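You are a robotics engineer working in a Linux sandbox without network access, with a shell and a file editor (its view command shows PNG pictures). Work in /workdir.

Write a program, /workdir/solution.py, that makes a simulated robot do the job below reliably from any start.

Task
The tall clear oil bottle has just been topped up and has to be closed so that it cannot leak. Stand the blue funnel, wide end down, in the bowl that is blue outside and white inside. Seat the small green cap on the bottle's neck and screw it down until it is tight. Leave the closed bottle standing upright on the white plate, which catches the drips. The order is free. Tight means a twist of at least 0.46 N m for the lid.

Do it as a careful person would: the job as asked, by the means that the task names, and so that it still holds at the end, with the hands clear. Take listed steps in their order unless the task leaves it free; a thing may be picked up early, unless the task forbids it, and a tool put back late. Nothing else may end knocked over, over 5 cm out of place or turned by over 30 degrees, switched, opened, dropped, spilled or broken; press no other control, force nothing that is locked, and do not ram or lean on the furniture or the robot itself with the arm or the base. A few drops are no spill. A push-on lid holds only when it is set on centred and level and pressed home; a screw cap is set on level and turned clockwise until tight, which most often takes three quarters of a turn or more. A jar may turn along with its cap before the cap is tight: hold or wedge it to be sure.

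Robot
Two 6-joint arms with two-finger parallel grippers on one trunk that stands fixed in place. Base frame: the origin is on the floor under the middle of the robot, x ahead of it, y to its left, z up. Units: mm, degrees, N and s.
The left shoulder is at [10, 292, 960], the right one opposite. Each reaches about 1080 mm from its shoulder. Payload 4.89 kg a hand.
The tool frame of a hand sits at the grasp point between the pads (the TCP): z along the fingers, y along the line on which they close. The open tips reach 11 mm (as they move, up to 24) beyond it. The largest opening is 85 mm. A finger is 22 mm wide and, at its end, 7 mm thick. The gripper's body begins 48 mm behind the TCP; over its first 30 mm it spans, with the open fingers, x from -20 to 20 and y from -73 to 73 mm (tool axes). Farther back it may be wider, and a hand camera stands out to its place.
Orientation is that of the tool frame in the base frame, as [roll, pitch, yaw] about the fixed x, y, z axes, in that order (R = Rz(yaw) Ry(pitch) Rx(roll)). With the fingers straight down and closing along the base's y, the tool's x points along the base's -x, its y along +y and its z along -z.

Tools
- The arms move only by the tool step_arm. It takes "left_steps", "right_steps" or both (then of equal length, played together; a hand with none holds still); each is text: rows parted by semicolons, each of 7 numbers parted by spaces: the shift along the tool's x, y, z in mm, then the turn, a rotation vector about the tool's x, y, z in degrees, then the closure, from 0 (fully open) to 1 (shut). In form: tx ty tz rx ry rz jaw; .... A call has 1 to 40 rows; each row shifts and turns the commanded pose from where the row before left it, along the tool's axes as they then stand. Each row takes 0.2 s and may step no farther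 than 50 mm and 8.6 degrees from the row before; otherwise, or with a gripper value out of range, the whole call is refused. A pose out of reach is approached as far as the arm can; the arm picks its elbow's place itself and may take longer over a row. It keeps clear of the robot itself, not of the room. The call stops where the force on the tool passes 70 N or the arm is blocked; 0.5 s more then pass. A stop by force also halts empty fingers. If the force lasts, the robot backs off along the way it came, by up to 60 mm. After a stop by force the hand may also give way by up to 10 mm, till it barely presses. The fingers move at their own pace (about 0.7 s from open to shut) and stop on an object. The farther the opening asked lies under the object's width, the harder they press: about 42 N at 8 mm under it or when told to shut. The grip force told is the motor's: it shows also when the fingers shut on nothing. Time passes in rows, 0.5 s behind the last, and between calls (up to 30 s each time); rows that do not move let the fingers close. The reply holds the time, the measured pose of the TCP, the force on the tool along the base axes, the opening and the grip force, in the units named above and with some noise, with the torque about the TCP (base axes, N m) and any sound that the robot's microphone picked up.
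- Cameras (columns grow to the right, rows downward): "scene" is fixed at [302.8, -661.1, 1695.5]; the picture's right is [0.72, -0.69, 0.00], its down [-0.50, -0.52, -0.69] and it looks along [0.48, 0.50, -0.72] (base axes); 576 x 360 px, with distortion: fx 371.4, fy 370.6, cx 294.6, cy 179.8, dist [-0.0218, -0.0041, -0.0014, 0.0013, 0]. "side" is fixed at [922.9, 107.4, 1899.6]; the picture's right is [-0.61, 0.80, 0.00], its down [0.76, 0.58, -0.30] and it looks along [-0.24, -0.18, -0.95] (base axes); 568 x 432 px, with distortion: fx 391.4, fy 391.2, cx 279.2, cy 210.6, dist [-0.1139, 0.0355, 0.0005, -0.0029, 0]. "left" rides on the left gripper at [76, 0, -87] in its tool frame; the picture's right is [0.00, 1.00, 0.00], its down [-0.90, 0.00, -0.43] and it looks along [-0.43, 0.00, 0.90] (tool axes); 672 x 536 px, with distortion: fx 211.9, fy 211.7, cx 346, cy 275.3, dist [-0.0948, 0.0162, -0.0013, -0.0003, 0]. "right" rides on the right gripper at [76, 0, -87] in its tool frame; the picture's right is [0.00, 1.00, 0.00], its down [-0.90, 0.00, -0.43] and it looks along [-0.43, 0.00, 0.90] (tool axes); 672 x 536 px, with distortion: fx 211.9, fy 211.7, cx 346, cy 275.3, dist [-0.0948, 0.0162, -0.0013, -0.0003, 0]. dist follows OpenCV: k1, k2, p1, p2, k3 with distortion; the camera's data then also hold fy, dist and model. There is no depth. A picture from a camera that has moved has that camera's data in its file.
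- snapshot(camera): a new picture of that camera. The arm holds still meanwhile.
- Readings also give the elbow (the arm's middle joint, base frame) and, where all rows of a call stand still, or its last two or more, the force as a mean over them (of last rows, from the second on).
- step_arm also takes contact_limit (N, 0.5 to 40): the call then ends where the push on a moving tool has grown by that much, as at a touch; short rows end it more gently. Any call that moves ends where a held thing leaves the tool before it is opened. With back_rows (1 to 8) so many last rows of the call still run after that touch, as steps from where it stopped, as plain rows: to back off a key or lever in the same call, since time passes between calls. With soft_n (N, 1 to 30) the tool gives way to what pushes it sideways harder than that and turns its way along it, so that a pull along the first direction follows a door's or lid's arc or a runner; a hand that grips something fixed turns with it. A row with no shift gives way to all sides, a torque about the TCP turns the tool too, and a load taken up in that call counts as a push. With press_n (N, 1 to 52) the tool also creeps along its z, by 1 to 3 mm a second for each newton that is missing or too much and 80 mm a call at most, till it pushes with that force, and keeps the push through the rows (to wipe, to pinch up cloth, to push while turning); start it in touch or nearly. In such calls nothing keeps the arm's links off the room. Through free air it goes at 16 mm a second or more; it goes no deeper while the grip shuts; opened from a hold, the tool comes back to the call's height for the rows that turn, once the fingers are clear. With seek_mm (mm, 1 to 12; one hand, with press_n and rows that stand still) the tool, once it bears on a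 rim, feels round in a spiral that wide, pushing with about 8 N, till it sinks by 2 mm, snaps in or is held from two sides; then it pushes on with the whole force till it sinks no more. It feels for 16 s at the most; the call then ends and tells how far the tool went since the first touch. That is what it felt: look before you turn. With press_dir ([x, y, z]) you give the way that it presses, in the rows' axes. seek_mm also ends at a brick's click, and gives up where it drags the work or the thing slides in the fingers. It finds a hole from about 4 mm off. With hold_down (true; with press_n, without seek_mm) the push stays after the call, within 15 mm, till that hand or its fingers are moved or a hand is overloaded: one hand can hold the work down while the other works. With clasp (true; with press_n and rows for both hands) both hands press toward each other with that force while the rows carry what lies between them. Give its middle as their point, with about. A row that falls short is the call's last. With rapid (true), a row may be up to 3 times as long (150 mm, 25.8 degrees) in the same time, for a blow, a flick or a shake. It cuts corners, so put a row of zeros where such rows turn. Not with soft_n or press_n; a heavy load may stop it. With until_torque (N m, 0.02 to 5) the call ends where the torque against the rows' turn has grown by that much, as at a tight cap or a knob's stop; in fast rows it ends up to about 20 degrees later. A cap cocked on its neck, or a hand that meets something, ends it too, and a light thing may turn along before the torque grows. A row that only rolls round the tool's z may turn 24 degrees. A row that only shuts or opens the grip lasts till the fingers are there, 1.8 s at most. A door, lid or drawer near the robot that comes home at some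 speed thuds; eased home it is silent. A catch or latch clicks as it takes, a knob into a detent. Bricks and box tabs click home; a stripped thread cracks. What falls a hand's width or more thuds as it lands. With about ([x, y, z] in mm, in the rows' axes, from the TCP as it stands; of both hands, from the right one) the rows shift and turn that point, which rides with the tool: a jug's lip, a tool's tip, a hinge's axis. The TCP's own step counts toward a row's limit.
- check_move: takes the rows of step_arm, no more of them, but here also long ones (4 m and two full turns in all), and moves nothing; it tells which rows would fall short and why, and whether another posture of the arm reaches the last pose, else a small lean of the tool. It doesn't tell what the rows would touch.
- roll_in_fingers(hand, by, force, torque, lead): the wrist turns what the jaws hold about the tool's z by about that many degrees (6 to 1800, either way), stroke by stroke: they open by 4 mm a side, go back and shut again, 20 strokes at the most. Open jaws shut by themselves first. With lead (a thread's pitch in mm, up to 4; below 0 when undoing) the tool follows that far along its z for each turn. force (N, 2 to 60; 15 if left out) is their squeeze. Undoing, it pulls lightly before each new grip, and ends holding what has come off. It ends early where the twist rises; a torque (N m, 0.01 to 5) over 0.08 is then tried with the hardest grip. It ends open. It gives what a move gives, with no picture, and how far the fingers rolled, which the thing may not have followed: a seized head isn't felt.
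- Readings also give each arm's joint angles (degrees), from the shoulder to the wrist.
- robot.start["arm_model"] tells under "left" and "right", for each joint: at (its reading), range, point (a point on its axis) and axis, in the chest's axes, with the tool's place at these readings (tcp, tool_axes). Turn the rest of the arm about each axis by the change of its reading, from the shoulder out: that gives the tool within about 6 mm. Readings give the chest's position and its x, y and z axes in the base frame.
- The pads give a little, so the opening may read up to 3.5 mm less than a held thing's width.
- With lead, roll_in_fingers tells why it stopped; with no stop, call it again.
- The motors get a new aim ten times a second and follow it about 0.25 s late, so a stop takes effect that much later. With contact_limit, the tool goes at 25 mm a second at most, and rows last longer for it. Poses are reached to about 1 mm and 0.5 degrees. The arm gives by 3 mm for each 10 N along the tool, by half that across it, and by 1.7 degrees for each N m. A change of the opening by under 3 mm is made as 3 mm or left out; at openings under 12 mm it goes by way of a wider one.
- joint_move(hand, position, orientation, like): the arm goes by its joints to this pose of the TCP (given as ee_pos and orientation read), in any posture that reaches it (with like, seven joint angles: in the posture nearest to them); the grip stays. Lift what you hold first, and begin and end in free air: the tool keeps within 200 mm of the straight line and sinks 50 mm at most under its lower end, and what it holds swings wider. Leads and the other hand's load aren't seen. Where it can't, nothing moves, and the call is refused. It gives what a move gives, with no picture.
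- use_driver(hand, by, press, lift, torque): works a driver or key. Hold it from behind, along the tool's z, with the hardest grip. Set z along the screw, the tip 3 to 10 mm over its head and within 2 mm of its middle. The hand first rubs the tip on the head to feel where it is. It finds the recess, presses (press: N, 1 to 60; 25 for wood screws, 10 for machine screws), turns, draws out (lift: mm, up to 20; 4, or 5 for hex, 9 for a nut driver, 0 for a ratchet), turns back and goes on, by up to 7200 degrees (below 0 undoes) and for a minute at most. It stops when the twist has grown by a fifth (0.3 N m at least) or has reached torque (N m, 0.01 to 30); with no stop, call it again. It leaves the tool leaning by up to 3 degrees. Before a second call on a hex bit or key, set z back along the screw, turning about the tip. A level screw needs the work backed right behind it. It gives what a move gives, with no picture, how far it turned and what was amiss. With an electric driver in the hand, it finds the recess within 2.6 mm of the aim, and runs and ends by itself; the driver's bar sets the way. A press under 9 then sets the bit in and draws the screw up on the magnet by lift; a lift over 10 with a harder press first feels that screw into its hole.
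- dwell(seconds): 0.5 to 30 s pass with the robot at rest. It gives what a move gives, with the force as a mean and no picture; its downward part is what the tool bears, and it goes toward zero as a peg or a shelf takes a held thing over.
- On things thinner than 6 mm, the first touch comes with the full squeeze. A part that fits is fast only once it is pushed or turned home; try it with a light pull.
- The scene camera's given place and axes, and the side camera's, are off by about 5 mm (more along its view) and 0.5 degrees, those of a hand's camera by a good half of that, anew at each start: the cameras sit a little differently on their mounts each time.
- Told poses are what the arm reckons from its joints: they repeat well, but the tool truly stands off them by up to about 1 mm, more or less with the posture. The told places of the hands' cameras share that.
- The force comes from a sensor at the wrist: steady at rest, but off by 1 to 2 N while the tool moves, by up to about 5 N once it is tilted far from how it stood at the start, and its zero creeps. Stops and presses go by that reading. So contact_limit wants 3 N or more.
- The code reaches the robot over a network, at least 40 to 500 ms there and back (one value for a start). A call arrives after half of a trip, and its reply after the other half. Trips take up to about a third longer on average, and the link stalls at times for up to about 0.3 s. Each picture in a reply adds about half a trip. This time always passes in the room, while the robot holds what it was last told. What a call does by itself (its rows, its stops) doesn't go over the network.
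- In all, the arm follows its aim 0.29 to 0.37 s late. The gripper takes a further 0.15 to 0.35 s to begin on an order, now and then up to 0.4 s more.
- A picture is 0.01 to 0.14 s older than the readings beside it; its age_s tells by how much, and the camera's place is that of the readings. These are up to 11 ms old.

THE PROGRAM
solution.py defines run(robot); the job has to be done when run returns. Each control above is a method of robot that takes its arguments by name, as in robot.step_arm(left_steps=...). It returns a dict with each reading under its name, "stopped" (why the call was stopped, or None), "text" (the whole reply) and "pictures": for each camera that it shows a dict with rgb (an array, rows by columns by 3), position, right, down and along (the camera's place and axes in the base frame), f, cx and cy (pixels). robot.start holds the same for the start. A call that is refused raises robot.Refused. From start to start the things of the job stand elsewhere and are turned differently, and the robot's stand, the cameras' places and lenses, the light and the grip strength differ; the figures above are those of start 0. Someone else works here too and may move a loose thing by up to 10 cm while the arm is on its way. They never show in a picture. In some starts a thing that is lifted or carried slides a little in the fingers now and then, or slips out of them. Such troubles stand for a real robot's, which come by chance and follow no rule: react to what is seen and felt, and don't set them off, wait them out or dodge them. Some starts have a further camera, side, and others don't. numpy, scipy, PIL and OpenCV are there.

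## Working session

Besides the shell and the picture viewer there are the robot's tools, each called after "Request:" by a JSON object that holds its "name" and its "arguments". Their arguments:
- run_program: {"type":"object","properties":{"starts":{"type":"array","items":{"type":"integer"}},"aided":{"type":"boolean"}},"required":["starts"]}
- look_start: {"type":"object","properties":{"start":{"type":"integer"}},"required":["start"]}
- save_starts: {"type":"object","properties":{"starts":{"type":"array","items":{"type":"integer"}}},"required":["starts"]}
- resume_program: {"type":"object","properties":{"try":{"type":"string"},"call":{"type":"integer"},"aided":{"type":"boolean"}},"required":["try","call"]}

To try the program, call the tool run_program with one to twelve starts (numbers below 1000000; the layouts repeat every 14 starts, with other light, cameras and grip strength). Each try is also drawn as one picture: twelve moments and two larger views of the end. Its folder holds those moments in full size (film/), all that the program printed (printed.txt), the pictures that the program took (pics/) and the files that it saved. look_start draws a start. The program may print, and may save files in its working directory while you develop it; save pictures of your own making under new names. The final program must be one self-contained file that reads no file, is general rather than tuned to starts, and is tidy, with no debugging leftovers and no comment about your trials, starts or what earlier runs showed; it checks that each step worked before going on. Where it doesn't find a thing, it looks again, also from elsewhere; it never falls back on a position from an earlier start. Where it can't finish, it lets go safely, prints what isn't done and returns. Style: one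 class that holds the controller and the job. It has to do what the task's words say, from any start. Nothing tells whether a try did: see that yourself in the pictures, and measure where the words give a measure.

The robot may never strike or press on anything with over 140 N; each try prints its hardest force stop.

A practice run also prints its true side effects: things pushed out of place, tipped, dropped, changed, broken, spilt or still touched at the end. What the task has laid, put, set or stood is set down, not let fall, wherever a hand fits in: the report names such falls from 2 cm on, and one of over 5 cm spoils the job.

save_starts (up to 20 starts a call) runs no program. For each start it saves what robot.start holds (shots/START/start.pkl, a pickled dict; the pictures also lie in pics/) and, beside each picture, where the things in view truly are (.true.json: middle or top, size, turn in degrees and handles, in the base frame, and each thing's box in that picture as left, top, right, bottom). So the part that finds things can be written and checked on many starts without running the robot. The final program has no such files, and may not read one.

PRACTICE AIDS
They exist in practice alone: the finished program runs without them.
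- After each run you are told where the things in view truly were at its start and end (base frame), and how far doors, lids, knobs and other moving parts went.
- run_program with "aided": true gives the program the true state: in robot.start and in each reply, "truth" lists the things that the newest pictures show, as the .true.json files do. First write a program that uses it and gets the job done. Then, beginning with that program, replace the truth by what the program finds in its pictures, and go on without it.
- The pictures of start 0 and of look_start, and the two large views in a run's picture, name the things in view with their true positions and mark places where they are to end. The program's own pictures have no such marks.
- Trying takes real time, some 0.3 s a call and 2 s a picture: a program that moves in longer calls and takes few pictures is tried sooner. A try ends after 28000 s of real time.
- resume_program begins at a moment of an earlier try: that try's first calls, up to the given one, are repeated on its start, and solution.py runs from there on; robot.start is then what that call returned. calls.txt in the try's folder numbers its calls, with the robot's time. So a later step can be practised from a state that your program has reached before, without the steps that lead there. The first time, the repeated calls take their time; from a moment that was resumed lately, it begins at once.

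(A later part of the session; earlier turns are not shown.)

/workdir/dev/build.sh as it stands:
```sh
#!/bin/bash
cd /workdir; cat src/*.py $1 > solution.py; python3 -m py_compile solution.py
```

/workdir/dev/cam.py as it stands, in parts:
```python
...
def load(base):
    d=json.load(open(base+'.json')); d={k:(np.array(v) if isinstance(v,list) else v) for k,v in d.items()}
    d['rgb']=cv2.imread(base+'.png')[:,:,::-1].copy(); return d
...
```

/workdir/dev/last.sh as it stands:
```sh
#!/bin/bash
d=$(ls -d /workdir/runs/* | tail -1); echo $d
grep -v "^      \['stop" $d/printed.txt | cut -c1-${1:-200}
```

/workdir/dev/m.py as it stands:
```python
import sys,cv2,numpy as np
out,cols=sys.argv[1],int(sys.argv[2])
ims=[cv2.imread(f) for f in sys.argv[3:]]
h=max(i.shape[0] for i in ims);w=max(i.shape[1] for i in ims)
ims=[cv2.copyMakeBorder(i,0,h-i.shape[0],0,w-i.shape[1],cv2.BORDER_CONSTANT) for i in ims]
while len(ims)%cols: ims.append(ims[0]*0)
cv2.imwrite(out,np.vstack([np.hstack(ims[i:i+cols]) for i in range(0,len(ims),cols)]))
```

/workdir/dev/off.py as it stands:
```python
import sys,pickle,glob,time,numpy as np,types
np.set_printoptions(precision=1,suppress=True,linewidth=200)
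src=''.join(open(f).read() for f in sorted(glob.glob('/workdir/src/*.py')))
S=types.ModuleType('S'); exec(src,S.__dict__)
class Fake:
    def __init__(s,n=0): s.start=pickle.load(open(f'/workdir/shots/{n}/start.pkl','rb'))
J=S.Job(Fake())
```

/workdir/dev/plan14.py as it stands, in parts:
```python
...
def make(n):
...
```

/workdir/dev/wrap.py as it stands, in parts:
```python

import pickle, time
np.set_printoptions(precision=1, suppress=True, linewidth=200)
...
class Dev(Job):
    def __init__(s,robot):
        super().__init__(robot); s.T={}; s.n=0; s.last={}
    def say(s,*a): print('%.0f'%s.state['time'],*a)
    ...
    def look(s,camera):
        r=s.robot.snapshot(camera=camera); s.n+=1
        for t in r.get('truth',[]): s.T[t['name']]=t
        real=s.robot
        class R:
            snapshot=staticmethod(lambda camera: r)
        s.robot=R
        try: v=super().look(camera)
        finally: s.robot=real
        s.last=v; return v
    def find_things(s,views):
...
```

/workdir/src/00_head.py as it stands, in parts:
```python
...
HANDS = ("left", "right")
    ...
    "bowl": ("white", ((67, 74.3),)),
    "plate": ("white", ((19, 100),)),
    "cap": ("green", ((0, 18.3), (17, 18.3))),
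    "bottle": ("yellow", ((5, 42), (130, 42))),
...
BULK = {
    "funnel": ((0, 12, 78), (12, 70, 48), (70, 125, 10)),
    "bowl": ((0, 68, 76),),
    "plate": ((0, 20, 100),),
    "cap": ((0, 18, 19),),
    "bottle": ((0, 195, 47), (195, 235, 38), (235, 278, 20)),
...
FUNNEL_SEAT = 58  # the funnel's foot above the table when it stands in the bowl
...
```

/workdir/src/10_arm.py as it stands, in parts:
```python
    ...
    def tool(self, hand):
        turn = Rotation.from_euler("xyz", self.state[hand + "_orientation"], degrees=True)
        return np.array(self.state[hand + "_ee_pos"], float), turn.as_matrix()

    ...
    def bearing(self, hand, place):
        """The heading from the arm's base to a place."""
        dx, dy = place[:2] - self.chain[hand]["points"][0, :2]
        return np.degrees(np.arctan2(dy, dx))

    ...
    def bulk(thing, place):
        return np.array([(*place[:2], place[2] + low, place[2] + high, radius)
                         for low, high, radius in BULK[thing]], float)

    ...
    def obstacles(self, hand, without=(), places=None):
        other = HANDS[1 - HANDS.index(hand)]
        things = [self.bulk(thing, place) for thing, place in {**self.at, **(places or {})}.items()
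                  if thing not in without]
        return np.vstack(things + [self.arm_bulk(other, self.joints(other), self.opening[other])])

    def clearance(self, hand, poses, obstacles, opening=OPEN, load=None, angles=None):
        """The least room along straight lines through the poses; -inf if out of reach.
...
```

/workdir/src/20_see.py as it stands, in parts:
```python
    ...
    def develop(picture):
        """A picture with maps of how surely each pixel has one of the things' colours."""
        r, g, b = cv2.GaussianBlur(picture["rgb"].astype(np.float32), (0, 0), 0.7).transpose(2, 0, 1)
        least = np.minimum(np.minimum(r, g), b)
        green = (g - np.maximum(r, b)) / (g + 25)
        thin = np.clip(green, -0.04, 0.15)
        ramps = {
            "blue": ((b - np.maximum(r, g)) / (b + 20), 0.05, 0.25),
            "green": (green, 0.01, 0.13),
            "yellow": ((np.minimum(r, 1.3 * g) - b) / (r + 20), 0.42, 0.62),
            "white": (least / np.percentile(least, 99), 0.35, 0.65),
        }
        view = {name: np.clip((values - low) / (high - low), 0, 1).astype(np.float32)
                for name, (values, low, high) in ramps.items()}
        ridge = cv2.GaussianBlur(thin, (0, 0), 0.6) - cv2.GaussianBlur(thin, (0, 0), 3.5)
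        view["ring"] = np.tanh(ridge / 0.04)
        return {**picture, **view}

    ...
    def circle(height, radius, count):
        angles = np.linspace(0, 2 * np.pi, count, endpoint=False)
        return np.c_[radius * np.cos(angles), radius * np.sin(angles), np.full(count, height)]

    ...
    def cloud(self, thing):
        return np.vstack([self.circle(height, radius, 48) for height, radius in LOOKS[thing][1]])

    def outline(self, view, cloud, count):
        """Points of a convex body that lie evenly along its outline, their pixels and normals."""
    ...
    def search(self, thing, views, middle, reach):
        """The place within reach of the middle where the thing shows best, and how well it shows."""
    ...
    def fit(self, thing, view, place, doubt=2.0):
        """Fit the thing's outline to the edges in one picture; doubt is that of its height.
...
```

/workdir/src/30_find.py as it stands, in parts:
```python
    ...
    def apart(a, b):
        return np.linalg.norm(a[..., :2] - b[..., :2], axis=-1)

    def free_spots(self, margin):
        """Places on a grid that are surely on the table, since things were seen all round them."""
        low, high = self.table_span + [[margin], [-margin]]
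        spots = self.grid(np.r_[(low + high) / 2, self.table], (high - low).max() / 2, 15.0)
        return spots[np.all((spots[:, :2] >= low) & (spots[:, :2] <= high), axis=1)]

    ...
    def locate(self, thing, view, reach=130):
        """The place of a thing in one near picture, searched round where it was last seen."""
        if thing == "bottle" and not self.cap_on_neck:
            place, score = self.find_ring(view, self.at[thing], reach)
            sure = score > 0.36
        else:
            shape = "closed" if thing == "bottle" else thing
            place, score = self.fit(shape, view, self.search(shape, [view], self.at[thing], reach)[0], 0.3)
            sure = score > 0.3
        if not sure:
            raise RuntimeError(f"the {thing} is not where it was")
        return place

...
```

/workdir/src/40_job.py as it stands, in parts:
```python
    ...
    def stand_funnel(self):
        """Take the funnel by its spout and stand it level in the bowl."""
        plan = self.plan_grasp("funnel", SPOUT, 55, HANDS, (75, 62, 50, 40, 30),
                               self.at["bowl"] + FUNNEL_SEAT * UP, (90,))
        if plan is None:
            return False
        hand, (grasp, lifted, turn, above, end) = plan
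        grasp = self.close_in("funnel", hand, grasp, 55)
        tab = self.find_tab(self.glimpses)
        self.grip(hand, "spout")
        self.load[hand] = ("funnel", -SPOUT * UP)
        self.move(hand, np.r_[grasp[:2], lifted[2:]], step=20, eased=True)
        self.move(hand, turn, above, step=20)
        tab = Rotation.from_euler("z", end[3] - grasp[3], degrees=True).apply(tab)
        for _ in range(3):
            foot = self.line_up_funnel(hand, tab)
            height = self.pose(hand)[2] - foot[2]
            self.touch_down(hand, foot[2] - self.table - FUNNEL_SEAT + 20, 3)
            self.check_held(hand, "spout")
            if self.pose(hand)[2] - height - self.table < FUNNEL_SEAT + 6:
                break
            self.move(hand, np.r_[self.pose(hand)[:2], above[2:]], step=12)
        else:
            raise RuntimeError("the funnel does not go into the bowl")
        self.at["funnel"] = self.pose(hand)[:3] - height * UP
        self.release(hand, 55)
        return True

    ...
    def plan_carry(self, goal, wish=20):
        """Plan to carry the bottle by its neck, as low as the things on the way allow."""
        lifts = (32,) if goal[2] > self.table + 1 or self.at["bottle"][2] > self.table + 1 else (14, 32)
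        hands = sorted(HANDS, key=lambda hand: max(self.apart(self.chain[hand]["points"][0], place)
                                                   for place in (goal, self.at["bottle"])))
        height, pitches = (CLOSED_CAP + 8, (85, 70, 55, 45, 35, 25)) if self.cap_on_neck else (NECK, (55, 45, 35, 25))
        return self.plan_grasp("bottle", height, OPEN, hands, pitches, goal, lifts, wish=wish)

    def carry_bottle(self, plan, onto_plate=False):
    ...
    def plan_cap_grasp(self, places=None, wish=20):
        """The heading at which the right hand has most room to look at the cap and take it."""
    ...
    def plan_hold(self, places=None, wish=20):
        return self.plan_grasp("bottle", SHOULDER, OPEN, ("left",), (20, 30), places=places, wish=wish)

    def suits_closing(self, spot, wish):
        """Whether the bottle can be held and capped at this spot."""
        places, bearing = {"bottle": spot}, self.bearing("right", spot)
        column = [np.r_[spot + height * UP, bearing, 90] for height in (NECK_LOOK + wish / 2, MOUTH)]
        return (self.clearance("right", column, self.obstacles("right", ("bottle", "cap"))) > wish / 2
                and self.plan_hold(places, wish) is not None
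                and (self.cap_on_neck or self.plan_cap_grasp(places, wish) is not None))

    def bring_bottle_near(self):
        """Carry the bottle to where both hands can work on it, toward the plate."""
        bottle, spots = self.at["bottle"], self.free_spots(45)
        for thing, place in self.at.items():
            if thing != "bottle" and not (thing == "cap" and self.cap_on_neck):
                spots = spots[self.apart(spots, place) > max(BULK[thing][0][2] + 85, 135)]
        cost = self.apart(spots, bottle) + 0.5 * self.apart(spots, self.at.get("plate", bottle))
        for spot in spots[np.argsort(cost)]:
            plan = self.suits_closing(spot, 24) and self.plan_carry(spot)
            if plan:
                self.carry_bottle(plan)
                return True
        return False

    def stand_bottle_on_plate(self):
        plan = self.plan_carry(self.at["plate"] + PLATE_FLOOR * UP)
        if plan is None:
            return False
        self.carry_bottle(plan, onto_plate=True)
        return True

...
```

```bash
cd /workdir && python3 - <<'E'
p='src/10_arm.py'; s=open(p).read()
s=s.replace('''        things = [self.bulk(thing, place) for thing, place in {**self.at, **(places or {})}.items()
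                  if thing not in without]
''','''        things = [self.bulk(thing, place) for thing, place in {**self.at, **(places or {})}.items()
                  if thing not in without and not (thing == "cap" and self.cap_on_neck)]
''')
open(p,'w').write(s)
E
python3 dev/plan14.py | grep -v "^     funnel"; cat > /tmp/t4.py <<'E'
import sys; sys.path.insert(0,'/workdir/dev')
from plan14 import *
J=make(7); J.at['funnel']=J.at['bowl']+58*S.UP
print(J.table_span)
for x in range(700,900,20):
    row=''
    for y in range(-300,200,20):
        spot=np.array([x,y,740.]); b=J.bearing('right',spot)
        col=[np.r_[spot + h * S.UP, b, 90] for h in (S.NECK_LOOK + 12, S.MOUTH)]
        a=J.clearance("right", col, J.obstacles("right", ("bottle", "cap")))>12
        h=J.plan_hold({'bottle':spot},24) is not None
        c=J.plan_cap_grasp({'bottle':spot},24) is not None
        row+=('R' if a else '.')+('H' if h else '.')+('C' if c else '.')+' '
    print(x,row)
E
python3 /tmp/t4.py
```

```text
0 {'funnel': [753.0, -54.0], 'bowl': [869.0, 254.0], 'plate': [758.0, -462.0], 'bottle': [890.0, 46.0], 'cap': [780.0, -206.0]}
     carry left [-24.3  55. ] lift 14 via [836.5   0.8] to [783.  -44.5]
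     carry right [27.4 85. ] lift 32 via [ 770.5 -253.2] to [ 758. -462.]
    t 0.4
1 {'funnel': [773.0, 74.0], 'bowl': [751.0, 285.0], 'plate': [817.0, -424.0], 'bottle': [919.0, 63.0], 'cap': [725.0, -153.0]}
     carry left [-22.6  55. ] lift 14 via [846.  19.] to [773. -25.]
     carry right [29. 85.] lift 32 via [ 795.  -224.5] to [ 817. -424.]
    t 0.7
2 {'funnel': [622.0, -73.0], 'bowl': [608.0, 287.0], 'plate': [766.0, -416.0], 'bottle': [872.0, 70.0], 'cap': [680.0, -201.0]}
     carry left [-23.3  55. ] lift 14 via [827.8  10. ] to [783.5 -50. ]
     carry right [27.1 85. ] lift 32 via [ 774.8 -233. ] to [ 766. -416.]
    t 0.4
3 {'funnel': [713.0, 133.0], 'bowl': [769.0, 452.0], 'plate': [694.0, -437.0], 'bottle': [862.0, 87.0], 'cap': [682.0, -148.0]}
     carry left [-22.5  55. ] lift 14 via [823.   24.5] to [784. -38.]
     carry right [27.8 85. ] lift 32 via [ 739.  -237.5] to [ 694. -437.]
    t 0.3
4 {'funnel': [880.0, 153.0], 'bowl': [690.0, 261.0], 'plate': [828.0, -480.0], 'bottle': [640.0, -75.0], 'cap': [734.0, -99.0]}
     carry right [30.7 55. ] lift 14 via [ 633.3 -155. ] to [ 783.3 -230. ]
     carry right [14.7 85. ] lift 32 via [ 805.7 -355. ] to [ 828. -480.]
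    t 2.6
5 {'funnel': [914.0, 122.0], 'bowl': [787.0, 363.0], 'plate': [760.0, -599.0], 'bottle': [915.0, -54.0], 'cap': [780.0, -201.0]}
     carry right [23.2 55. ] lift 14 via [853.3 -56.2] to [791.6 -58.5]
     carry right [26.3 85. ] lift 32 via [ 775.8 -328.8] to [ 760. -599.]
    t 0.3
6 {'funnel': [734.0, 194.0], 'bowl': [799.0, 424.0], 'plate': [859.0, -355.0], 'bottle': [943.0, -47.0], 'cap': [780.0, -152.0]}
     carry right [22.9 55. ] lift 14 via [849.1 -29. ] to [755.2 -11. ]
     carry right [30.5 85. ] lift 32 via [ 807.1 -183. ] to [ 859. -355.]
    t 0.5
7 {'funnel': [758.0, 226.0], 'bowl': [727.0, 451.0], 'plate': [859.0, -340.0], 'bottle': [906.0, -106.0], 'cap': [780.0, -98.0]}
     NO SPOT
     carry right [20.4 70. ] lift 32 via [ 882.5 -223. ] to [ 859. -340.]
    t 1.0
8 {'funnel': [646.0, 251.0], 'bowl': [751.0, 453.0], 'plate': [844.0, -489.0], 'bottle': [945.0, -39.0], 'cap': [732.0, -150.0]}
     carry right [23.3 55. ] lift 14 via [ 896.1 -133.8] to [ 847.2 -228.5]
     carry right [13.7 85. ] lift 32 via [ 845.6 -358.8] to [ 844. -489.]
    t 0.6
9 {'funnel': [649.0, 6.0], 'bowl': [710.0, 314.0], 'plate': [691.0, -528.0], 'bottle': [842.0, -247.0], 'cap': [678.0, -148.0]}
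     carry right [12.5 85. ] lift 32 via [ 766.5 -387.5] to [ 691. -528.]
    t 0.1
10 {'funnel': [746.0, 103.0], 'bowl': [808.0, 336.0], 'plate': [845.0, -532.0], 'bottle': [980.0, 108.0], 'cap': [770.0, -153.0]}
     carry left [-18.7  55. ] lift 14 via [872.3  49.8] to [764.5  -8.5]
     carry right [30.3 85. ] lift 32 via [ 804.8 -270.2] to [ 845. -532.]
    t 1.2
11 {'funnel': [691.0, 50.0], 'bowl': [688.0, 398.0], 'plate': [738.0, -491.0], 'bottle': [832.0, 72.0], 'cap': [726.0, -192.0]}
     carry left [-24.3  55. ] lift 14 via [800.1  27.5] to [768.1 -17. ]
     carry right [29.6 85. ] lift 32 via [ 753.1 -254. ] to [ 738. -491.]
    t 0.4
12 {'funnel': [768.0, 69.0], 'bowl': [872.0, 363.0], 'plate': [899.0, -481.0], 'bottle': [962.0, -38.0], 'cap': [780.0, -152.0]}
     carry right [22.9 55. ] lift 14 via [ 909.2 -153.8] to [ 856.3 -269.5]
     carry right [10.7 85. ] lift 32 via [ 877.7 -375.2] to [ 899. -481.]
    t 0.5
13 {'funnel': [919.0, -59.0], 'bowl': [739.0, 243.0], 'plate': [799.0, -407.0], 'bottle': [793.0, -92.0], 'cap': [732.0, -204.0]}
     carry right [24.1 85. ] lift 32 via [ 796.  -249.5] to [ 799. -407.]
    t 0.2
[[ 700. -398.]
 [ 946.  478.]]
700 RH. RH. RH. RH. RH. RH. RH. RH. RH. RH. RH. RH. RH. RH. RH. RHC RHC RHC RHC RHC .HC .HC .HC .HC .HC 
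720 RH. RH. RH. RH. RH. RH. RH. RH. RH. RH. RH. RH. RH. RH. RH. RH. RHC RHC RHC .HC .HC .HC .HC .HC .HC 
740 RH. RH. RH. RH. RH. RH. RH. RH. RH. RH. RH. RH. RH. RH. RH. RH. RHC .HC .HC .HC .HC .HC .HC .HC .HC 
760 RH. RH. RH. RH. RH. RH. RH. RH. RH. RH. RH. RH. RH. RH. RH. RH. .H. .HC .HC .HC .HC .HC .HC .HC .HC 
780 RH. RH. RH. RH. RH. RH. RH. RH. RH. RH. RH. RH. RH. RH. .H. .H. .HC .HC .HC .HC .HC .HC .HC .HC .HC 
800 RH. RH. RH. RH. RH. RH. RH. RH. RH. RH. RH. RH. .H. .H. .H. .H. .HC .HC .HC .HC .HC .HC .HC .HC .HC 
820 RHC RHC RHC RHC RHC RH. RH. RH. RH. RH. .H. .H. .H. .H. .H. .H. .HC .HC .HC .HC .HC .HC .HC .HC .HC 
840 RHC RHC RHC RHC RHC RHC RH. .H. .H. .H. .H. .H. .H. .H. .H. .HC .HC .HC .HC .HC .HC .HC .HC .HC .HC 
860 RHC RHC RHC .HC .HC .HC .H. .H. .H. .H. .H. .H. .H. .H. .H. .HC .HC .HC .HC .HC .HC .HC .HC .HC .HC 
880 ..C .HC .HC .HC .HC .HC .HC .HC .H. .H. .H. .H. .H. .HC .HC .HC .HC .HC .HC .HC .HC .HC .HC .HC .HC 
```

```bash
cd /workdir && python3 - <<'E'
p='src/40_job.py'; s=open(p).read()
old=s[s.index('    def bring_bottle_near('):s.index('    def stand_bottle_on_plate(')]
new='''    def bring_bottle_near(self):
        """Carry the bottle to where both hands can work on it, toward the plate."""
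        bottle = self.at["bottle"]
        for margin, space, wish in ((45, 85, 24), (25, 65, 16)):
            spots = self.free_spots(margin)
            for thing, place in self.at.items():
                if thing != "bottle" and not (thing == "cap" and self.cap_on_neck):
                    spots = spots[self.apart(spots, place) > BULK[thing][0][2] + space]
            cost = self.apart(spots, bottle) + 0.5 * self.apart(spots, self.at.get("plate", bottle))
            for spot in spots[np.argsort(cost)]:
                plan = self.suits_closing(spot, wish) and self.plan_carry(spot)
                if plan:
                    self.carry_bottle(plan)
                    return True
        return False

'''
s=s.replace(old,new)
open(p,'w').write(s)
E
python3 dev/plan14.py | grep -v "^     funnel" | grep -v "85. \] lift 32"; dev/build.sh dev/wrap.py
```

```text
0 {'funnel': [753.0, -54.0], 'bowl': [869.0, 254.0], 'plate': [758.0, -462.0], 'bottle': [890.0, 46.0], 'cap': [780.0, -206.0]}
     carry left [-24.3  55. ] lift 14 via [844.  -14.2] to [798.  -74.5]
    t 0.4
1 {'funnel': [773.0, 74.0], 'bowl': [751.0, 285.0], 'plate': [817.0, -424.0], 'bottle': [919.0, 63.0], 'cap': [725.0, -153.0]}
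     carry left [-22.6  55. ] lift 14 via [853.5   4. ] to [788. -55.]
    t 0.7
2 {'funnel': [622.0, -73.0], 'bowl': [608.0, 287.0], 'plate': [766.0, -416.0], 'bottle': [872.0, 70.0], 'cap': [680.0, -201.0]}
     carry left [-23.3  55. ] lift 14 via [827.8  10. ] to [783.5 -50. ]
    t 0.4
3 {'funnel': [713.0, 133.0], 'bowl': [769.0, 452.0], 'plate': [694.0, -437.0], 'bottle': [862.0, 87.0], 'cap': [682.0, -148.0]}
     carry left [-22.5  55. ] lift 14 via [823.   24.5] to [784. -38.]
    t 0.3
4 {'funnel': [880.0, 153.0], 'bowl': [690.0, 261.0], 'plate': [828.0, -480.0], 'bottle': [640.0, -75.0], 'cap': [734.0, -99.0]}
     carry right [30.7 55. ] lift 14 via [644.2 -40. ] to [648.3  -5. ]
    t 2.3
5 {'funnel': [914.0, 122.0], 'bowl': [787.0, 363.0], 'plate': [760.0, -599.0], 'bottle': [915.0, -54.0], 'cap': [780.0, -201.0]}
     carry right [23.2 55. ] lift 14 via [860.8 -71.2] to [806.6 -88.5]
     carry right [24. 85.] lift 32 via [ 783.3 -343.8] to [ 760. -599.]
    t 0.4
6 {'funnel': [734.0, 194.0], 'bowl': [799.0, 424.0], 'plate': [859.0, -355.0], 'bottle': [943.0, -47.0], 'cap': [780.0, -152.0]}
     carry right [22.9 55. ] lift 14 via [856.6 -36.5] to [770.2 -26. ]
     carry right [29. 85.] lift 32 via [ 814.6 -190.5] to [ 859. -355.]
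    t 0.7
7 {'funnel': [758.0, 226.0], 'bowl': [727.0, 451.0], 'plate': [859.0, -340.0], 'bottle': [906.0, -106.0], 'cap': [780.0, -98.0]}
     carry right [20.4 55. ] lift 14 via [853.  10.] to [748.  10.]
     carry right [32. 85.] lift 32 via [ 803.5 -165. ] to [ 859. -340.]
    t 2.1
8 {'funnel': [646.0, 251.0], 'bowl': [751.0, 453.0], 'plate': [844.0, -489.0], 'bottle': [945.0, -39.0], 'cap': [732.0, -150.0]}
     carry right [23.3 55. ] lift 14 via [ 896.1 -118.8] to [ 847.2 -198.5]
    t 0.6
9 {'funnel': [649.0, 6.0], 'bowl': [710.0, 314.0], 'plate': [691.0, -528.0], 'bottle': [842.0, -247.0], 'cap': [678.0, -148.0]}
    t 0.1
10 {'funnel': [746.0, 103.0], 'bowl': [808.0, 336.0], 'plate': [845.0, -532.0], 'bottle': [980.0, 108.0], 'cap': [770.0, -153.0]}
     carry left [-18.7  55. ] lift 14 via [879.8  34.8] to [779.5 -38.5]
    t 1.2
11 {'funnel': [691.0, 50.0], 'bowl': [688.0, 398.0], 'plate': [738.0, -491.0], 'bottle': [832.0, 72.0], 'cap': [726.0, -192.0]}
     carry left [-24.3  55. ] lift 14 via [800.1  27.5] to [768.1 -17. ]
    t 0.4
12 {'funnel': [768.0, 69.0], 'bowl': [872.0, 363.0], 'plate': [899.0, -481.0], 'bottle': [962.0, -38.0], 'cap': [780.0, -152.0]}
     carry right [22.9 55. ] lift 14 via [ 909.2 -146.2] to [ 856.3 -254.5]
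    t 0.7
13 {'funnel': [919.0, -59.0], 'bowl': [739.0, 243.0], 'plate': [799.0, -407.0], 'bottle': [793.0, -92.0], 'cap': [732.0, -204.0]}
    t 0.2
```

Request:
{"name": "run_program", "arguments": {"starts": [0], "aided": true}}

```text
start 0: the program crashed; ended at 180 s after 86 calls; force stops 0; side effects: funnel is still touched; picture: runs/012_start0/film.png
truly, at the start (base frame, mm): funnel middle [743.0, -54.0, 802.0], turned -180.0 degrees; glaze bowl top [869.0, 254.0, 748.0], turned -9.0 degrees; sunflower oil bottle middle [890.0, 46.0, 876.0], turned -94.0 degrees; plate top [758.0, -462.0, 746.0], turned 70.0 degrees
truly, at the end (base frame, mm): funnel middle [870.0, 253.0, 887.0], turned -118.0 degrees; glaze bowl top [869.0, 254.0, 748.0], turned -9.0 degrees; sunflower oil bottle middle [890.0, 46.0, 876.0], turned -94.0 degrees; plate top [758.0, -462.0, 746.0], turned 70.0 degrees; cereal bowl middle [869.0, 254.0, 774.0], turned -9.0 degrees; salt bag middle [1119.0, 243.0, 756.0], turned -80.0 degrees; sugar bag middle [1116.0, 392.0, 766.0], turned -70.0 degrees; salt bag middle [1137.0, 145.0, 756.0], turned -62.0 degrees; egg middle [1239.0, 327.0, 784.0], turned 95.0 degrees; clear plastic tub middle [1239.0, 205.0, 770.0], turned -90.0 degrees; egg middle [1264.0, 293.0, 765.0], turned 78.0 degrees; egg tub middle [1266.0, 327.0, 768.0], turned -90.0 degrees
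nnel [-1.5 -0.3  0.2] q 0.89 look 23
148 tab -145 true -146.0
151 grip left spout 18.0 41.8 [ 827.  -124.7  845.8  -35.4   75. ]
160   locate bowl [-2.1  0.1  0.2] q 0.55 look 24
162   locate bowl [-2.6  0.1  0.2] q 0.45 look 25
162 lined up; foot err [-2.7  0.7  6.3] funnel:[874.7 260.8 824. ] yaw -118.0 tilt 0 bowl:[869. 254. 740.] yaw -9.0 tilt None
166 touch left [873.6 261.5 908.6 -11.8  74.7] True [0.9, 0.7, -0.6]
168   locate bowl [-2.9 -0.5  0.2] q 0.47 look 26
168 lined up; foot err [-3.8  0.   6.9] funnel:[874.7 261.8 824. ] yaw -118.0 tilt 0 bowl:[869. 254. 740.] yaw -9.0 tilt None
172 touch left [873.7 261.6 908.6 -11.8  75.2] True [0.3, -0.3, 0.5]
174   locate bowl [-3.1 -0.3  0.3] q 0.47 look 27
174 lined up; foot err [-3.4 -0.1  6.7] funnel:[874.5 260.9 825. ] yaw -117.0 tilt 0 bowl:[869. 254. 740.] yaw -9.0 tilt None
179 touch left [873.5 261.7 908.8 -11.3  74.8] True [0.1, -0.2, 0.7]
Setback: the funnel does not go into the bowl.
Traceback (most recent call last):
  File "solution.py", line 956, in run
    if not any(step() for step, needs in tasks.values() if all(thing in self.at for thing in needs)):
           ~~~^^^^^^^^^^^^^^^^^^^^^^^^^^^^^^^^^^^^^^^^^^^^^^^^^^^^^^^^^^^^^^^^^^^^^^^^^^^^^^^^^^^^^^
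  File "solution.py", line 956, in <genexpr>
    if not any(step() for step, needs in tasks.values() if all(thing in self.at for thing in needs)):
               ~~~~^^
  File "solution.py", line 686, in stand_funnel
    raise RuntimeError("the funnel does not go into the bowl")
RuntimeError: the funnel does not go into the bowl

During handling of the above exception, another exception occurred:

Traceback (most recent call last):
  File "solution.py", line 1030, in run
    t=time.process_time(); Dev(robot).run(); print('cpu %.0f'%(time.process_time()-t))
                           ~~~~~~~~~~~~~~^^
  File "solution.py", line 960, in run
    self.let_go()
    ~~~~~~~~~~~^^
  File "solution.py", line 926, in let_go
    self.travel(hand, np.r_[self.at[thing] - offset + 20 * UP, self.pose(hand)[3:]])
    ~~~~~~~~~~~^^^^^^^^^^^^^^^^^^^^^^^^^^^^^^^^^^^^^^^^^^^^^^^^^^^^^^^^^^^^^^^^^^^^^
  File "solution.py", line 292, in travel
    raise RuntimeError(f"the {hand} hand finds no clear way")
RuntimeError: the left hand finds no clear way
```

```bash
cd /workdir && dev/last.sh; cat runs/012_start0/calls.txt | tail -32 | cut -c1-150; python3 dev/m.py /tmp/a.png 2 $(ls runs/012_start0/pics/*.png | tail -4)
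```

```text
/workdir/runs/012_start0
3 survey plate[-8.  6.] bowl[-17.  -5.] bottle[-14. -10.] funnel[-9.  0.] cap[nan nan] missing [] on neck False | funnel:[753. -54. 740.] yaw -180.0 tilt 0 bottle tilt 0
19 table 740.2
24 survey plate[-5. -3.] bowl[-8. -2.] bottle[-5. -1.] funnel[-3. -3.] cap[nan nan] missing [] on neck False | funnel:[753. -54. 740.] yaw -180.0 tilt 0 bottle tilt 0
34   locate bowl [-7.4  0.7  0.2] q 0.76 look 5
38   locate bowl [-1.4  3.8  0.2] q 1.00 look 6
41   locate bowl [-5.  -0.1  0.2] q 1.00 look 7
45   locate bowl [-1.8 -4.2  0.2] q 1.00 look 8
45 round left bowl err [-0.9 -0.2  0.2] mount [-3.7  0.6  0.1]
54   locate cap [ 0.2 -0.7  0.2] q 1.00 look 9
58   locate cap [-2.7  1.8  0.2] q 1.00 look 10
61   locate cap [-0.  -0.6  0.2] q 1.00 look 11
65   locate cap [2.8 1.9 0.2] q 1.00 look 12
65 round right cap err [0.1 2.3 0.2] mount [-0.1  2.8 -1.6]
70 close_in funnel left [750.  -57.  845.2 -34.7  75. ]
73   locate funnel [-1.3 -0.1  0.2] q 0.88 look 13
76   locate funnel [-1.2 -0.1  0.2] q 0.86 look 14
80 tab 180 true -180.0
83 grip left spout 18.0 41.4 [751.6 -53.4 844.8 -35.   75. ]
91   locate failed bowl q 0.09 look 15 bowl:[869. 254. 740.] yaw -9.0 tilt None
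Setback: the bowl is not where it was.
105 touch left [754.1 -54.3 849.7 -11.8  74.9] True [0.4, -0.2, 0.2]
114 survey plate[-2. -3.] bowl[-5.  1.] bottle[-2.  2.] funnel[-0.5 -2.3] cap[-1.5 -1. ] missing [] on neck False | funnel:[756.5 -54.7 740. ] yaw -148.0 tilt 0 bottle tilt 0
121 close_in funnel left [756.  -57.  845.2 -34.4  75. ]
124   locate funnel [-1.4 -0.3  0.2] q 0.89 look 18
126   locate funnel [-1.  -1.2  0.2] q 0.90 look 19
Setback: the funnel has moved.
132 survey plate[-2.  0.] bowl[-5.  1.] bottle[-2.  2.] funnel[-3.3 -1.6] cap[-1.5  0.5] missing [] on neck False | funnel:[ 828.3 -124.4  740. ] yaw -146.0 tilt 0 bottle tilt 0
138 close_in funnel left [ 825.  -126.   845.2  -35.5   75. ]
141   locate funnel [-1.7 -0.8  0.2] q 0.90 look 22
144   locate funnel [-1.5 -0.3  0.2] q 0.89 look 23
148 tab -145 true -146.0
151 grip left spout 18.0 41.8 [ 827.  -124.7  845.8  -35.4   75. ]
160   locate bowl [-2.1  0.1  0.2] q 0.55 look 24
162   locate bowl [-2.6  0.1  0.2] q 0.45 look 25
162 lined up; foot err [-2.7  0.7  6.3] funnel:[874.7 260.8 824. ] yaw -118.0 tilt 0 bowl:[869. 254. 740.] yaw -9.0 tilt None
166 touch left [873.6 261.5 908.6 -11.8  74.7] True [0.9, 0.7, -0.6]
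168   locate bowl [-2.9 -0.5  0.2] q 0.47 look 26
168 lined up; foot err [-3.8  0.   6.9] funnel:[874.7 261.8 824. ] yaw -118.0 tilt 0 bowl:[869. 254. 740.] yaw -9.0 tilt None
172 touch left [873.7 261.6 908.6 -11.8  75.2] True [0.3, -0.3, 0.5]
174   locate bowl [-3.1 -0.3  0.3] q 0.47 look 27
174 lined up; foot err [-3.4 -0.1  6.7] funnel:[874.5 260.9 825. ] yaw -117.0 tilt 0 bowl:[869. 254. 740.] yaw -9.0 tilt None
179 touch left [873.5 261.7 908.8 -11.3  74.8] True [0.1, -0.2, 0.7]
Setback: the funnel does not go into the bowl.
Traceback (most recent call last):
  File "solution.py", line 956, in run
    if not any(step() for step, needs in tasks.values() if all(thing in self.at for thing in needs)):
           ~~~^^^^^^^^^^^^^^^^^^^^^^^^^^^^^^^^^^^^^^^^^^^^^^^^^^^^^^^^^^^^^^^^^^^^^^^^^^^^^^^^^^^^^^
  File "solution.py", line 956, in <genexpr>
    if not any(step() for step, needs in tasks.values() if all(thing in self.at for thing in needs)):
               ~~~~^^
  File "solution.py", line 686, in stand_funnel
    raise RuntimeError("the funnel does not go into the bowl")
RuntimeError: the funnel does not go into the bowl

During handling of the above exception, another exception occurred:

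Traceback (most recent call last):
  File "solution.py", line 1030, in run
    t=time.process_time(); Dev(robot).run(); print('cpu %.0f'%(time.process_time()-t))
                           ~~~~~~~~~~~~~~^^
  File "solution.py", line 960, in run
    self.let_go()
    ~~~~~~~~~~~^^
  File "solution.py", line 926, in let_go
    self.travel(hand, np.r_[self.at[thing] - offset + 20 * UP, self.pose(hand)[3:]])
    ~~~~~~~~~~~^^^^^^^^^^^^^^^^^^^^^^^^^^^^^^^^^^^^^^^^^^^^^^^^^^^^^^^^^^^^^^^^^^^^^
  File "solution.py", line 292, in travel
    raise RuntimeError(f"the {hand} hand finds no clear way")
RuntimeError: the left hand finds no clear way
55 119.6 s step_arm
56 120.7 s step_arm
57 123.9 s step_arm
58 124.2 s snapshot
59 126.5 s step_arm
60 126.8 s snapshot
61 130.4 s step_arm
62 131.6 s step_arm
63 131.9 s snapshot
64 132.4 s snapshot
65 136.7 s step_arm
66 137.8 s step_arm
67 141.4 s step_arm
68 141.7 s snapshot
69 143.9 s step_arm
70 144.2 s snapshot
71 147.6 s step_arm
72 149.5 s step_arm
73 151.0 s step_arm
74 153.4 s step_arm
75 159.9 s step_arm
76 160.2 s snapshot
77 161.6 s step_arm
78 161.9 s snapshot
79 166.2 s step_arm
80 167.8 s step_arm
81 168.1 s snapshot
82 172.4 s step_arm
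83 174.0 s step_arm
84 174.3 s snapshot
85 178.6 s step_arm
86 180.2 s step_arm
```

View /tmp/a.png

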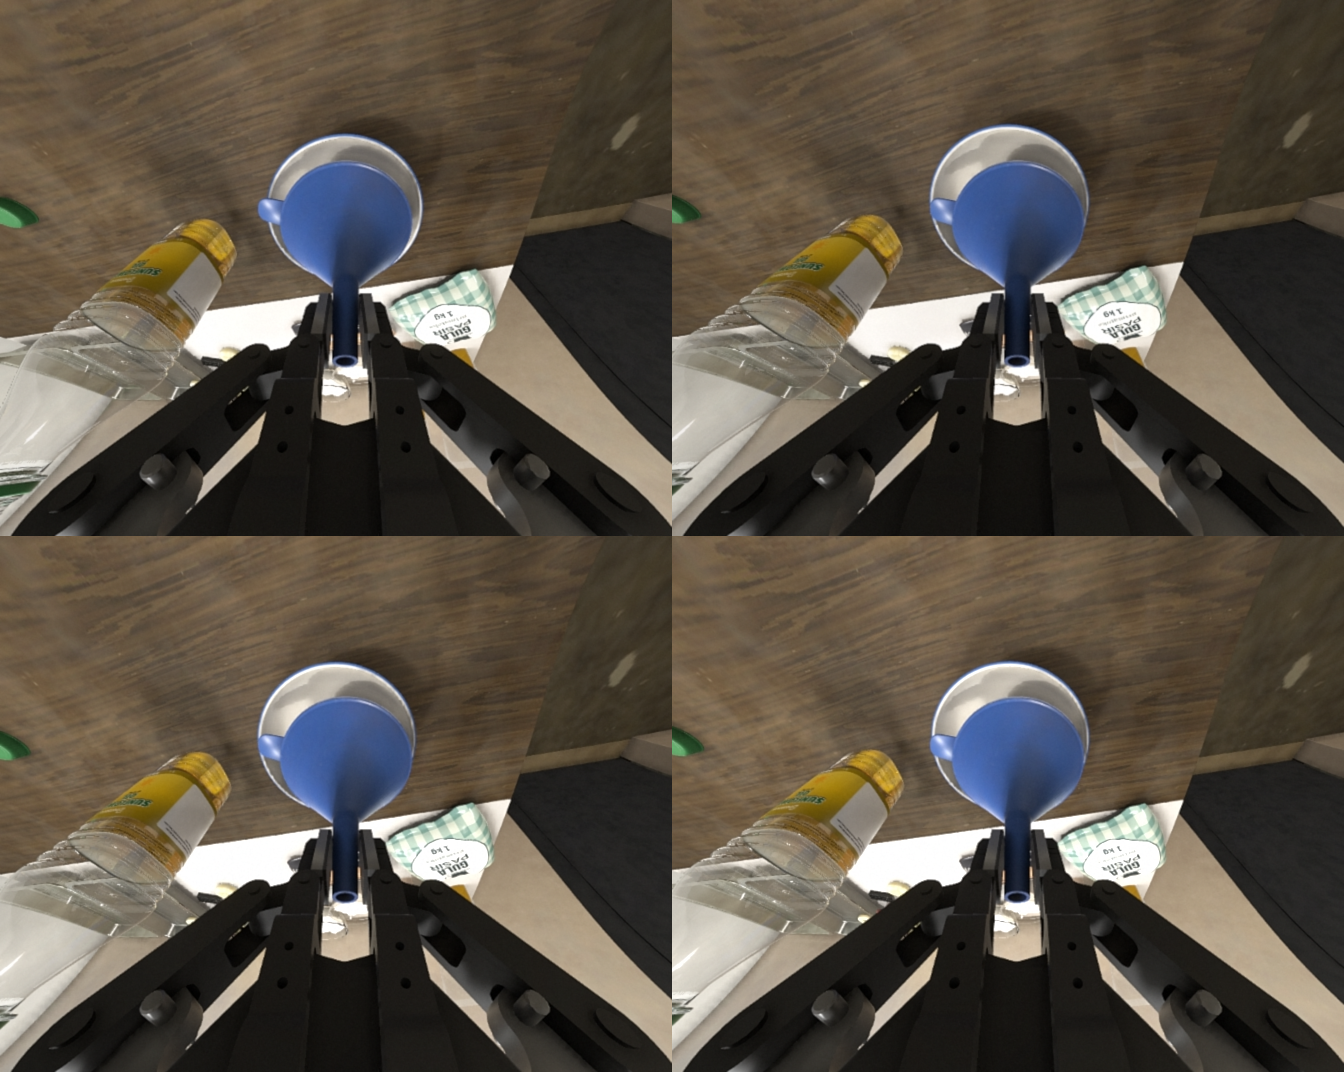

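```bash
cd /workdir && ls runs/012_start0/pics/*.png | tr '\n' ' '; python3 dev/m.py /tmp/a.png 2 $(ls runs/012_start0/pics/*.png | sed -n '17,19p;23p')
```

```text
runs/012_start0/pics/000_left.png runs/012_start0/pics/000_right.png runs/012_start0/pics/000_scene.png runs/012_start0/pics/000_side.png runs/012_start0/pics/003_left.png runs/012_start0/pics/004_right.png runs/012_start0/pics/015_left.png runs/012_start0/pics/016_right.png runs/012_start0/pics/021_left.png runs/012_start0/pics/024_left.png runs/012_start0/pics/026_left.png runs/012_start0/pics/029_left.png runs/012_start0/pics/034_right.png runs/012_start0/pics/037_right.png runs/012_start0/pics/039_right.png runs/012_start0/pics/042_right.png runs/012_start0/pics/047_left.png runs/012_start0/pics/050_left.png runs/012_start0/pics/058_left.png runs/012_start0/pics/069_left.png runs/012_start0/pics/070_right.png runs/012_start0/pics/075_left.png runs/012_start0/pics/077_left.png runs/012_start0/pics/081_left.png runs/012_start0/pics/082_right.png runs/012_start0/pics/087_left.png runs/012_start0/pics/089_left.png runs/012_start0/pics/097_left.png runs/012_start0/pics/099_left.png runs/012_start0/pics/102_left.png runs/012_start0/pics/106_left.png 
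```

View /tmp/a.png

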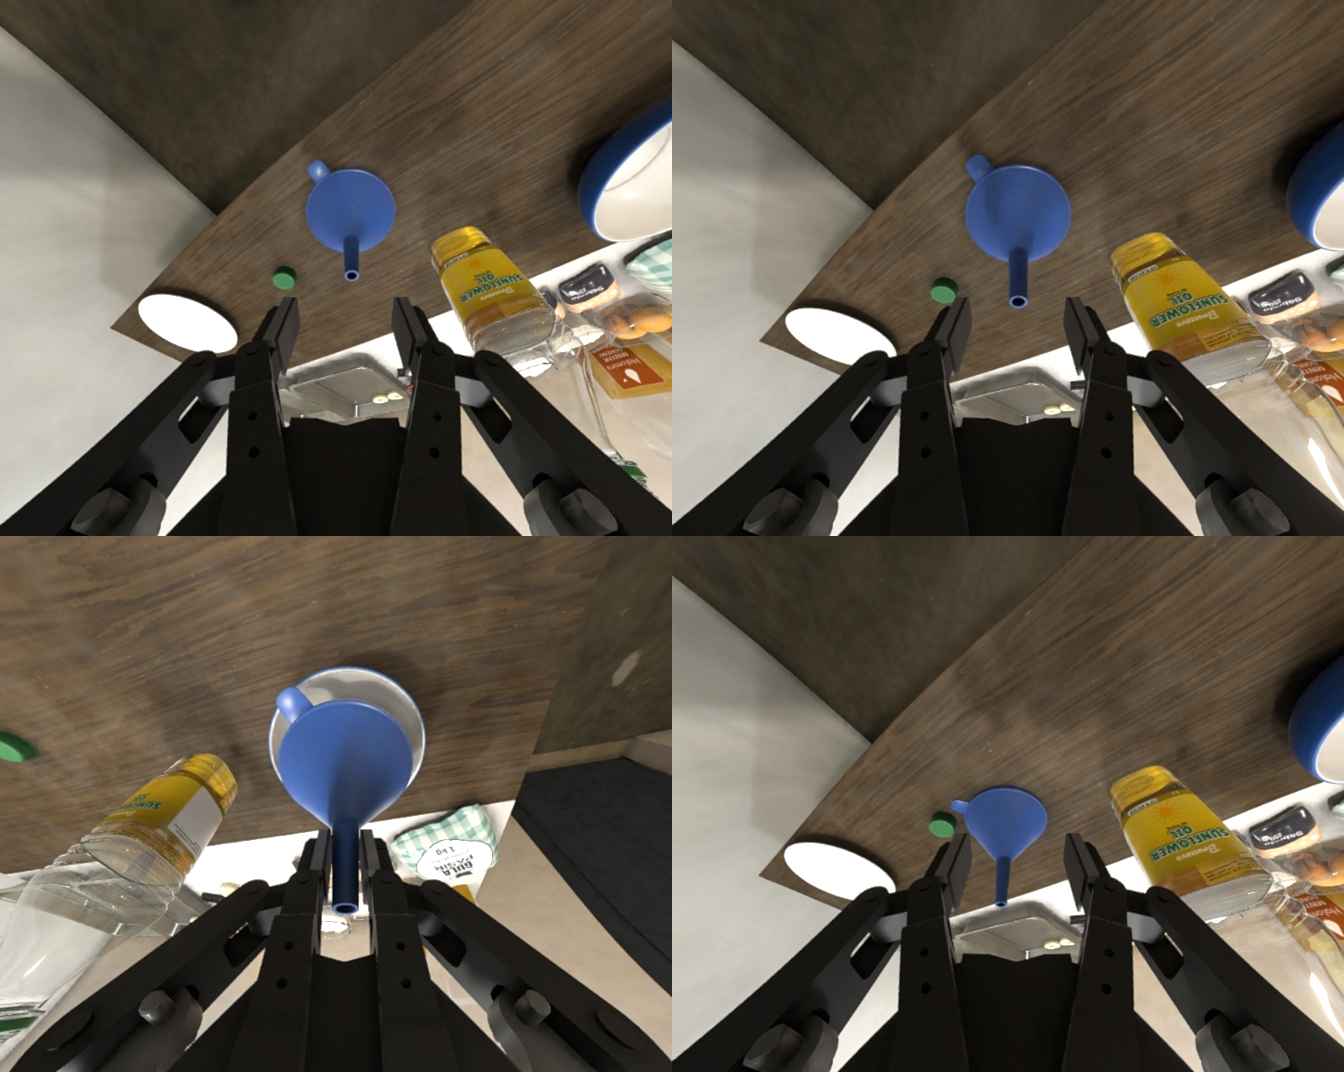

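```bash
cd /workdir && python3 - <<'E'
p='src/00_head.py'; s=open(p).read()
s=s.replace('''    "plate": ("white", ((19, 100),)),
''','''    "filled": ("white or blue", ((10, 45), (40, 66), (68, 75))),
    "plate": ("white", ((19, 100),)),
''')
open(p,'w').write(s)
p='src/20_see.py'; s=open(p).read()
s=s.replace('''        ridge = cv2''','''        view["white or blue"] = np.minimum(view["white"] + view["blue"], 1)
        ridge = cv2''')
open(p,'w').write(s)
p='src/30_find.py'; s=open(p).read()
s=s.replace('''            place, score = self.fit(shape, view, self.search(shape, [view], self.at[thing], reach)[0], 0.3)
''','''            rough = self.search("filled" if thing == "bowl" else shape, [view], self.at[thing], reach)[0]
            place, score = self.fit(shape, view, rough, 0.3)
''')
open(p,'w').write(s)
p='src/40_job.py'; s=open(p).read()
s=s.replace("self.table < FUNNEL_SEAT + 6:","self.table < FUNNEL_SEAT + 9:")
open(p,'w').write(s)
p='dev/wrap.py'; s=open(p).read()
s=s.replace("        s.last=v; return v","""        s.recs.append(dict(n=s.n,cam=camera,time=s.state['time'],T={k:dict(t) for k,t in s.T.items()},position=v['position'],tool=s.tool(camera) if camera in HANDS else None,at={k:p.copy() for k,p in s.at.items()},load=dict(s.load),caller=[f.name for f in traceback.extract_stack()[-5:-1]]))
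        pickle.dump(s.recs,open('recs.pkl','wb'))
        return v""").replace("s.last={}","s.recs=[]").replace("import pickle, time","import pickle, time, traceback")
open(p,'w').write(s)
E
cat >> dev/off.py <<'E'
import json,cv2,os
def pic(p):
    d=json.load(open(p+'.json')); d={k:(np.array(v) if isinstance(v,list) else v) for k,v in d.items()}
    d['rgb']=cv2.imread(p+'.png')[...,::-1]; return d
NAMES={'funnel':'funnel','bowl':'glaze bowl','plate':'plate','cap':'lid','bottle':'sunflower oil bottle'}
def true(r,k):
    t=r['T'].get(NAMES[k])
    if t is None: return None
    p=np.array(t.get('centre',t.get('top')),float); p[2]=t['foot_top_z'][0] if 'foot_top_z' in t else 740
    if k=='funnel': a=np.radians(t['yaw']); p[:2]-=10*np.array([np.cos(a),np.sin(a)])
    return p
def recs(run):
    R=pickle.load(open(run+'/recs.pkl','rb')); files=[f[:-4] for f in sorted(glob.glob(run+'/pics/*.png')) if not os.path.basename(f).startswith('000_')]
    for r,f in zip(R,files): r['file']=f
    return R
def view(r):
    v=J.develop(pic(r['file'])); v['position']=r['position']; return v
E
cat > /tmp/t5.py <<'E'
import sys; sys.path.insert(0,'/workdir/dev')
from off import *
J.table=740; out=[]
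for n in ('021','024','026','029','058','097','099','003','015'):
    v=J.develop(pic(f'runs/012_start0/pics/{n}_left'))
    p0=np.array([869,254,740.])
    p,sc=J.search('filled',[v],p0+[30,40,0],130)
    q,sh=J.fit('bowl',v,p,0.3)
    print(n,p-p0,round(sc,2),q-p0,sh)
    im=v['rgb'][...,::-1].copy()
    for x,y in J.outline(v,J.cloud('filled')+q,48)[1]: cv2.circle(im,(int(round(x)),int(round(y))),1,(0,0,255),-1)
    out.append(im[120:380,220:480])
cv2.imwrite('/tmp/a.png',cv2.resize(np.hstack(out[:1]+out[4:5]+out[7:8]),None,fx=2,fy=2,interpolation=0))
E
python3 /tmp/t5.py; dev/build.sh dev/wrap.py
```

```text
021 [-12.   1.   0.] 0.83 [-7.2  0.7  0. ] 0.7604166666666666
024 [0. 7. 0.] 1.0 [-1.4  3.8  0. ] 1.0
026 [-9.  1.  0.] 1.0 [-4.9 -0.1  0. ] 1.0
029 [-3. -8.  0.] 1.0 [-1.8 -4.2  0. ] 1.0
058 [-9. -2.  0.] 0.71 [-5.5  0.   0. ] 0.6041666666666666
097 [-6.  4.  0.] 0.81 [-5.9  0.4  0. ] 0.5729166666666666
099 [-6.  4.  0.] 0.78 [-6.3  0.3  0. ] 0.4375
003 [-12.   1.   0.] 0.91 [-8.8  0.   0. ] 0.8645833333333334
015 [-12.   1.   0.] 0.92 [-8.9  0.2  0. ] 0.8854166666666666
```

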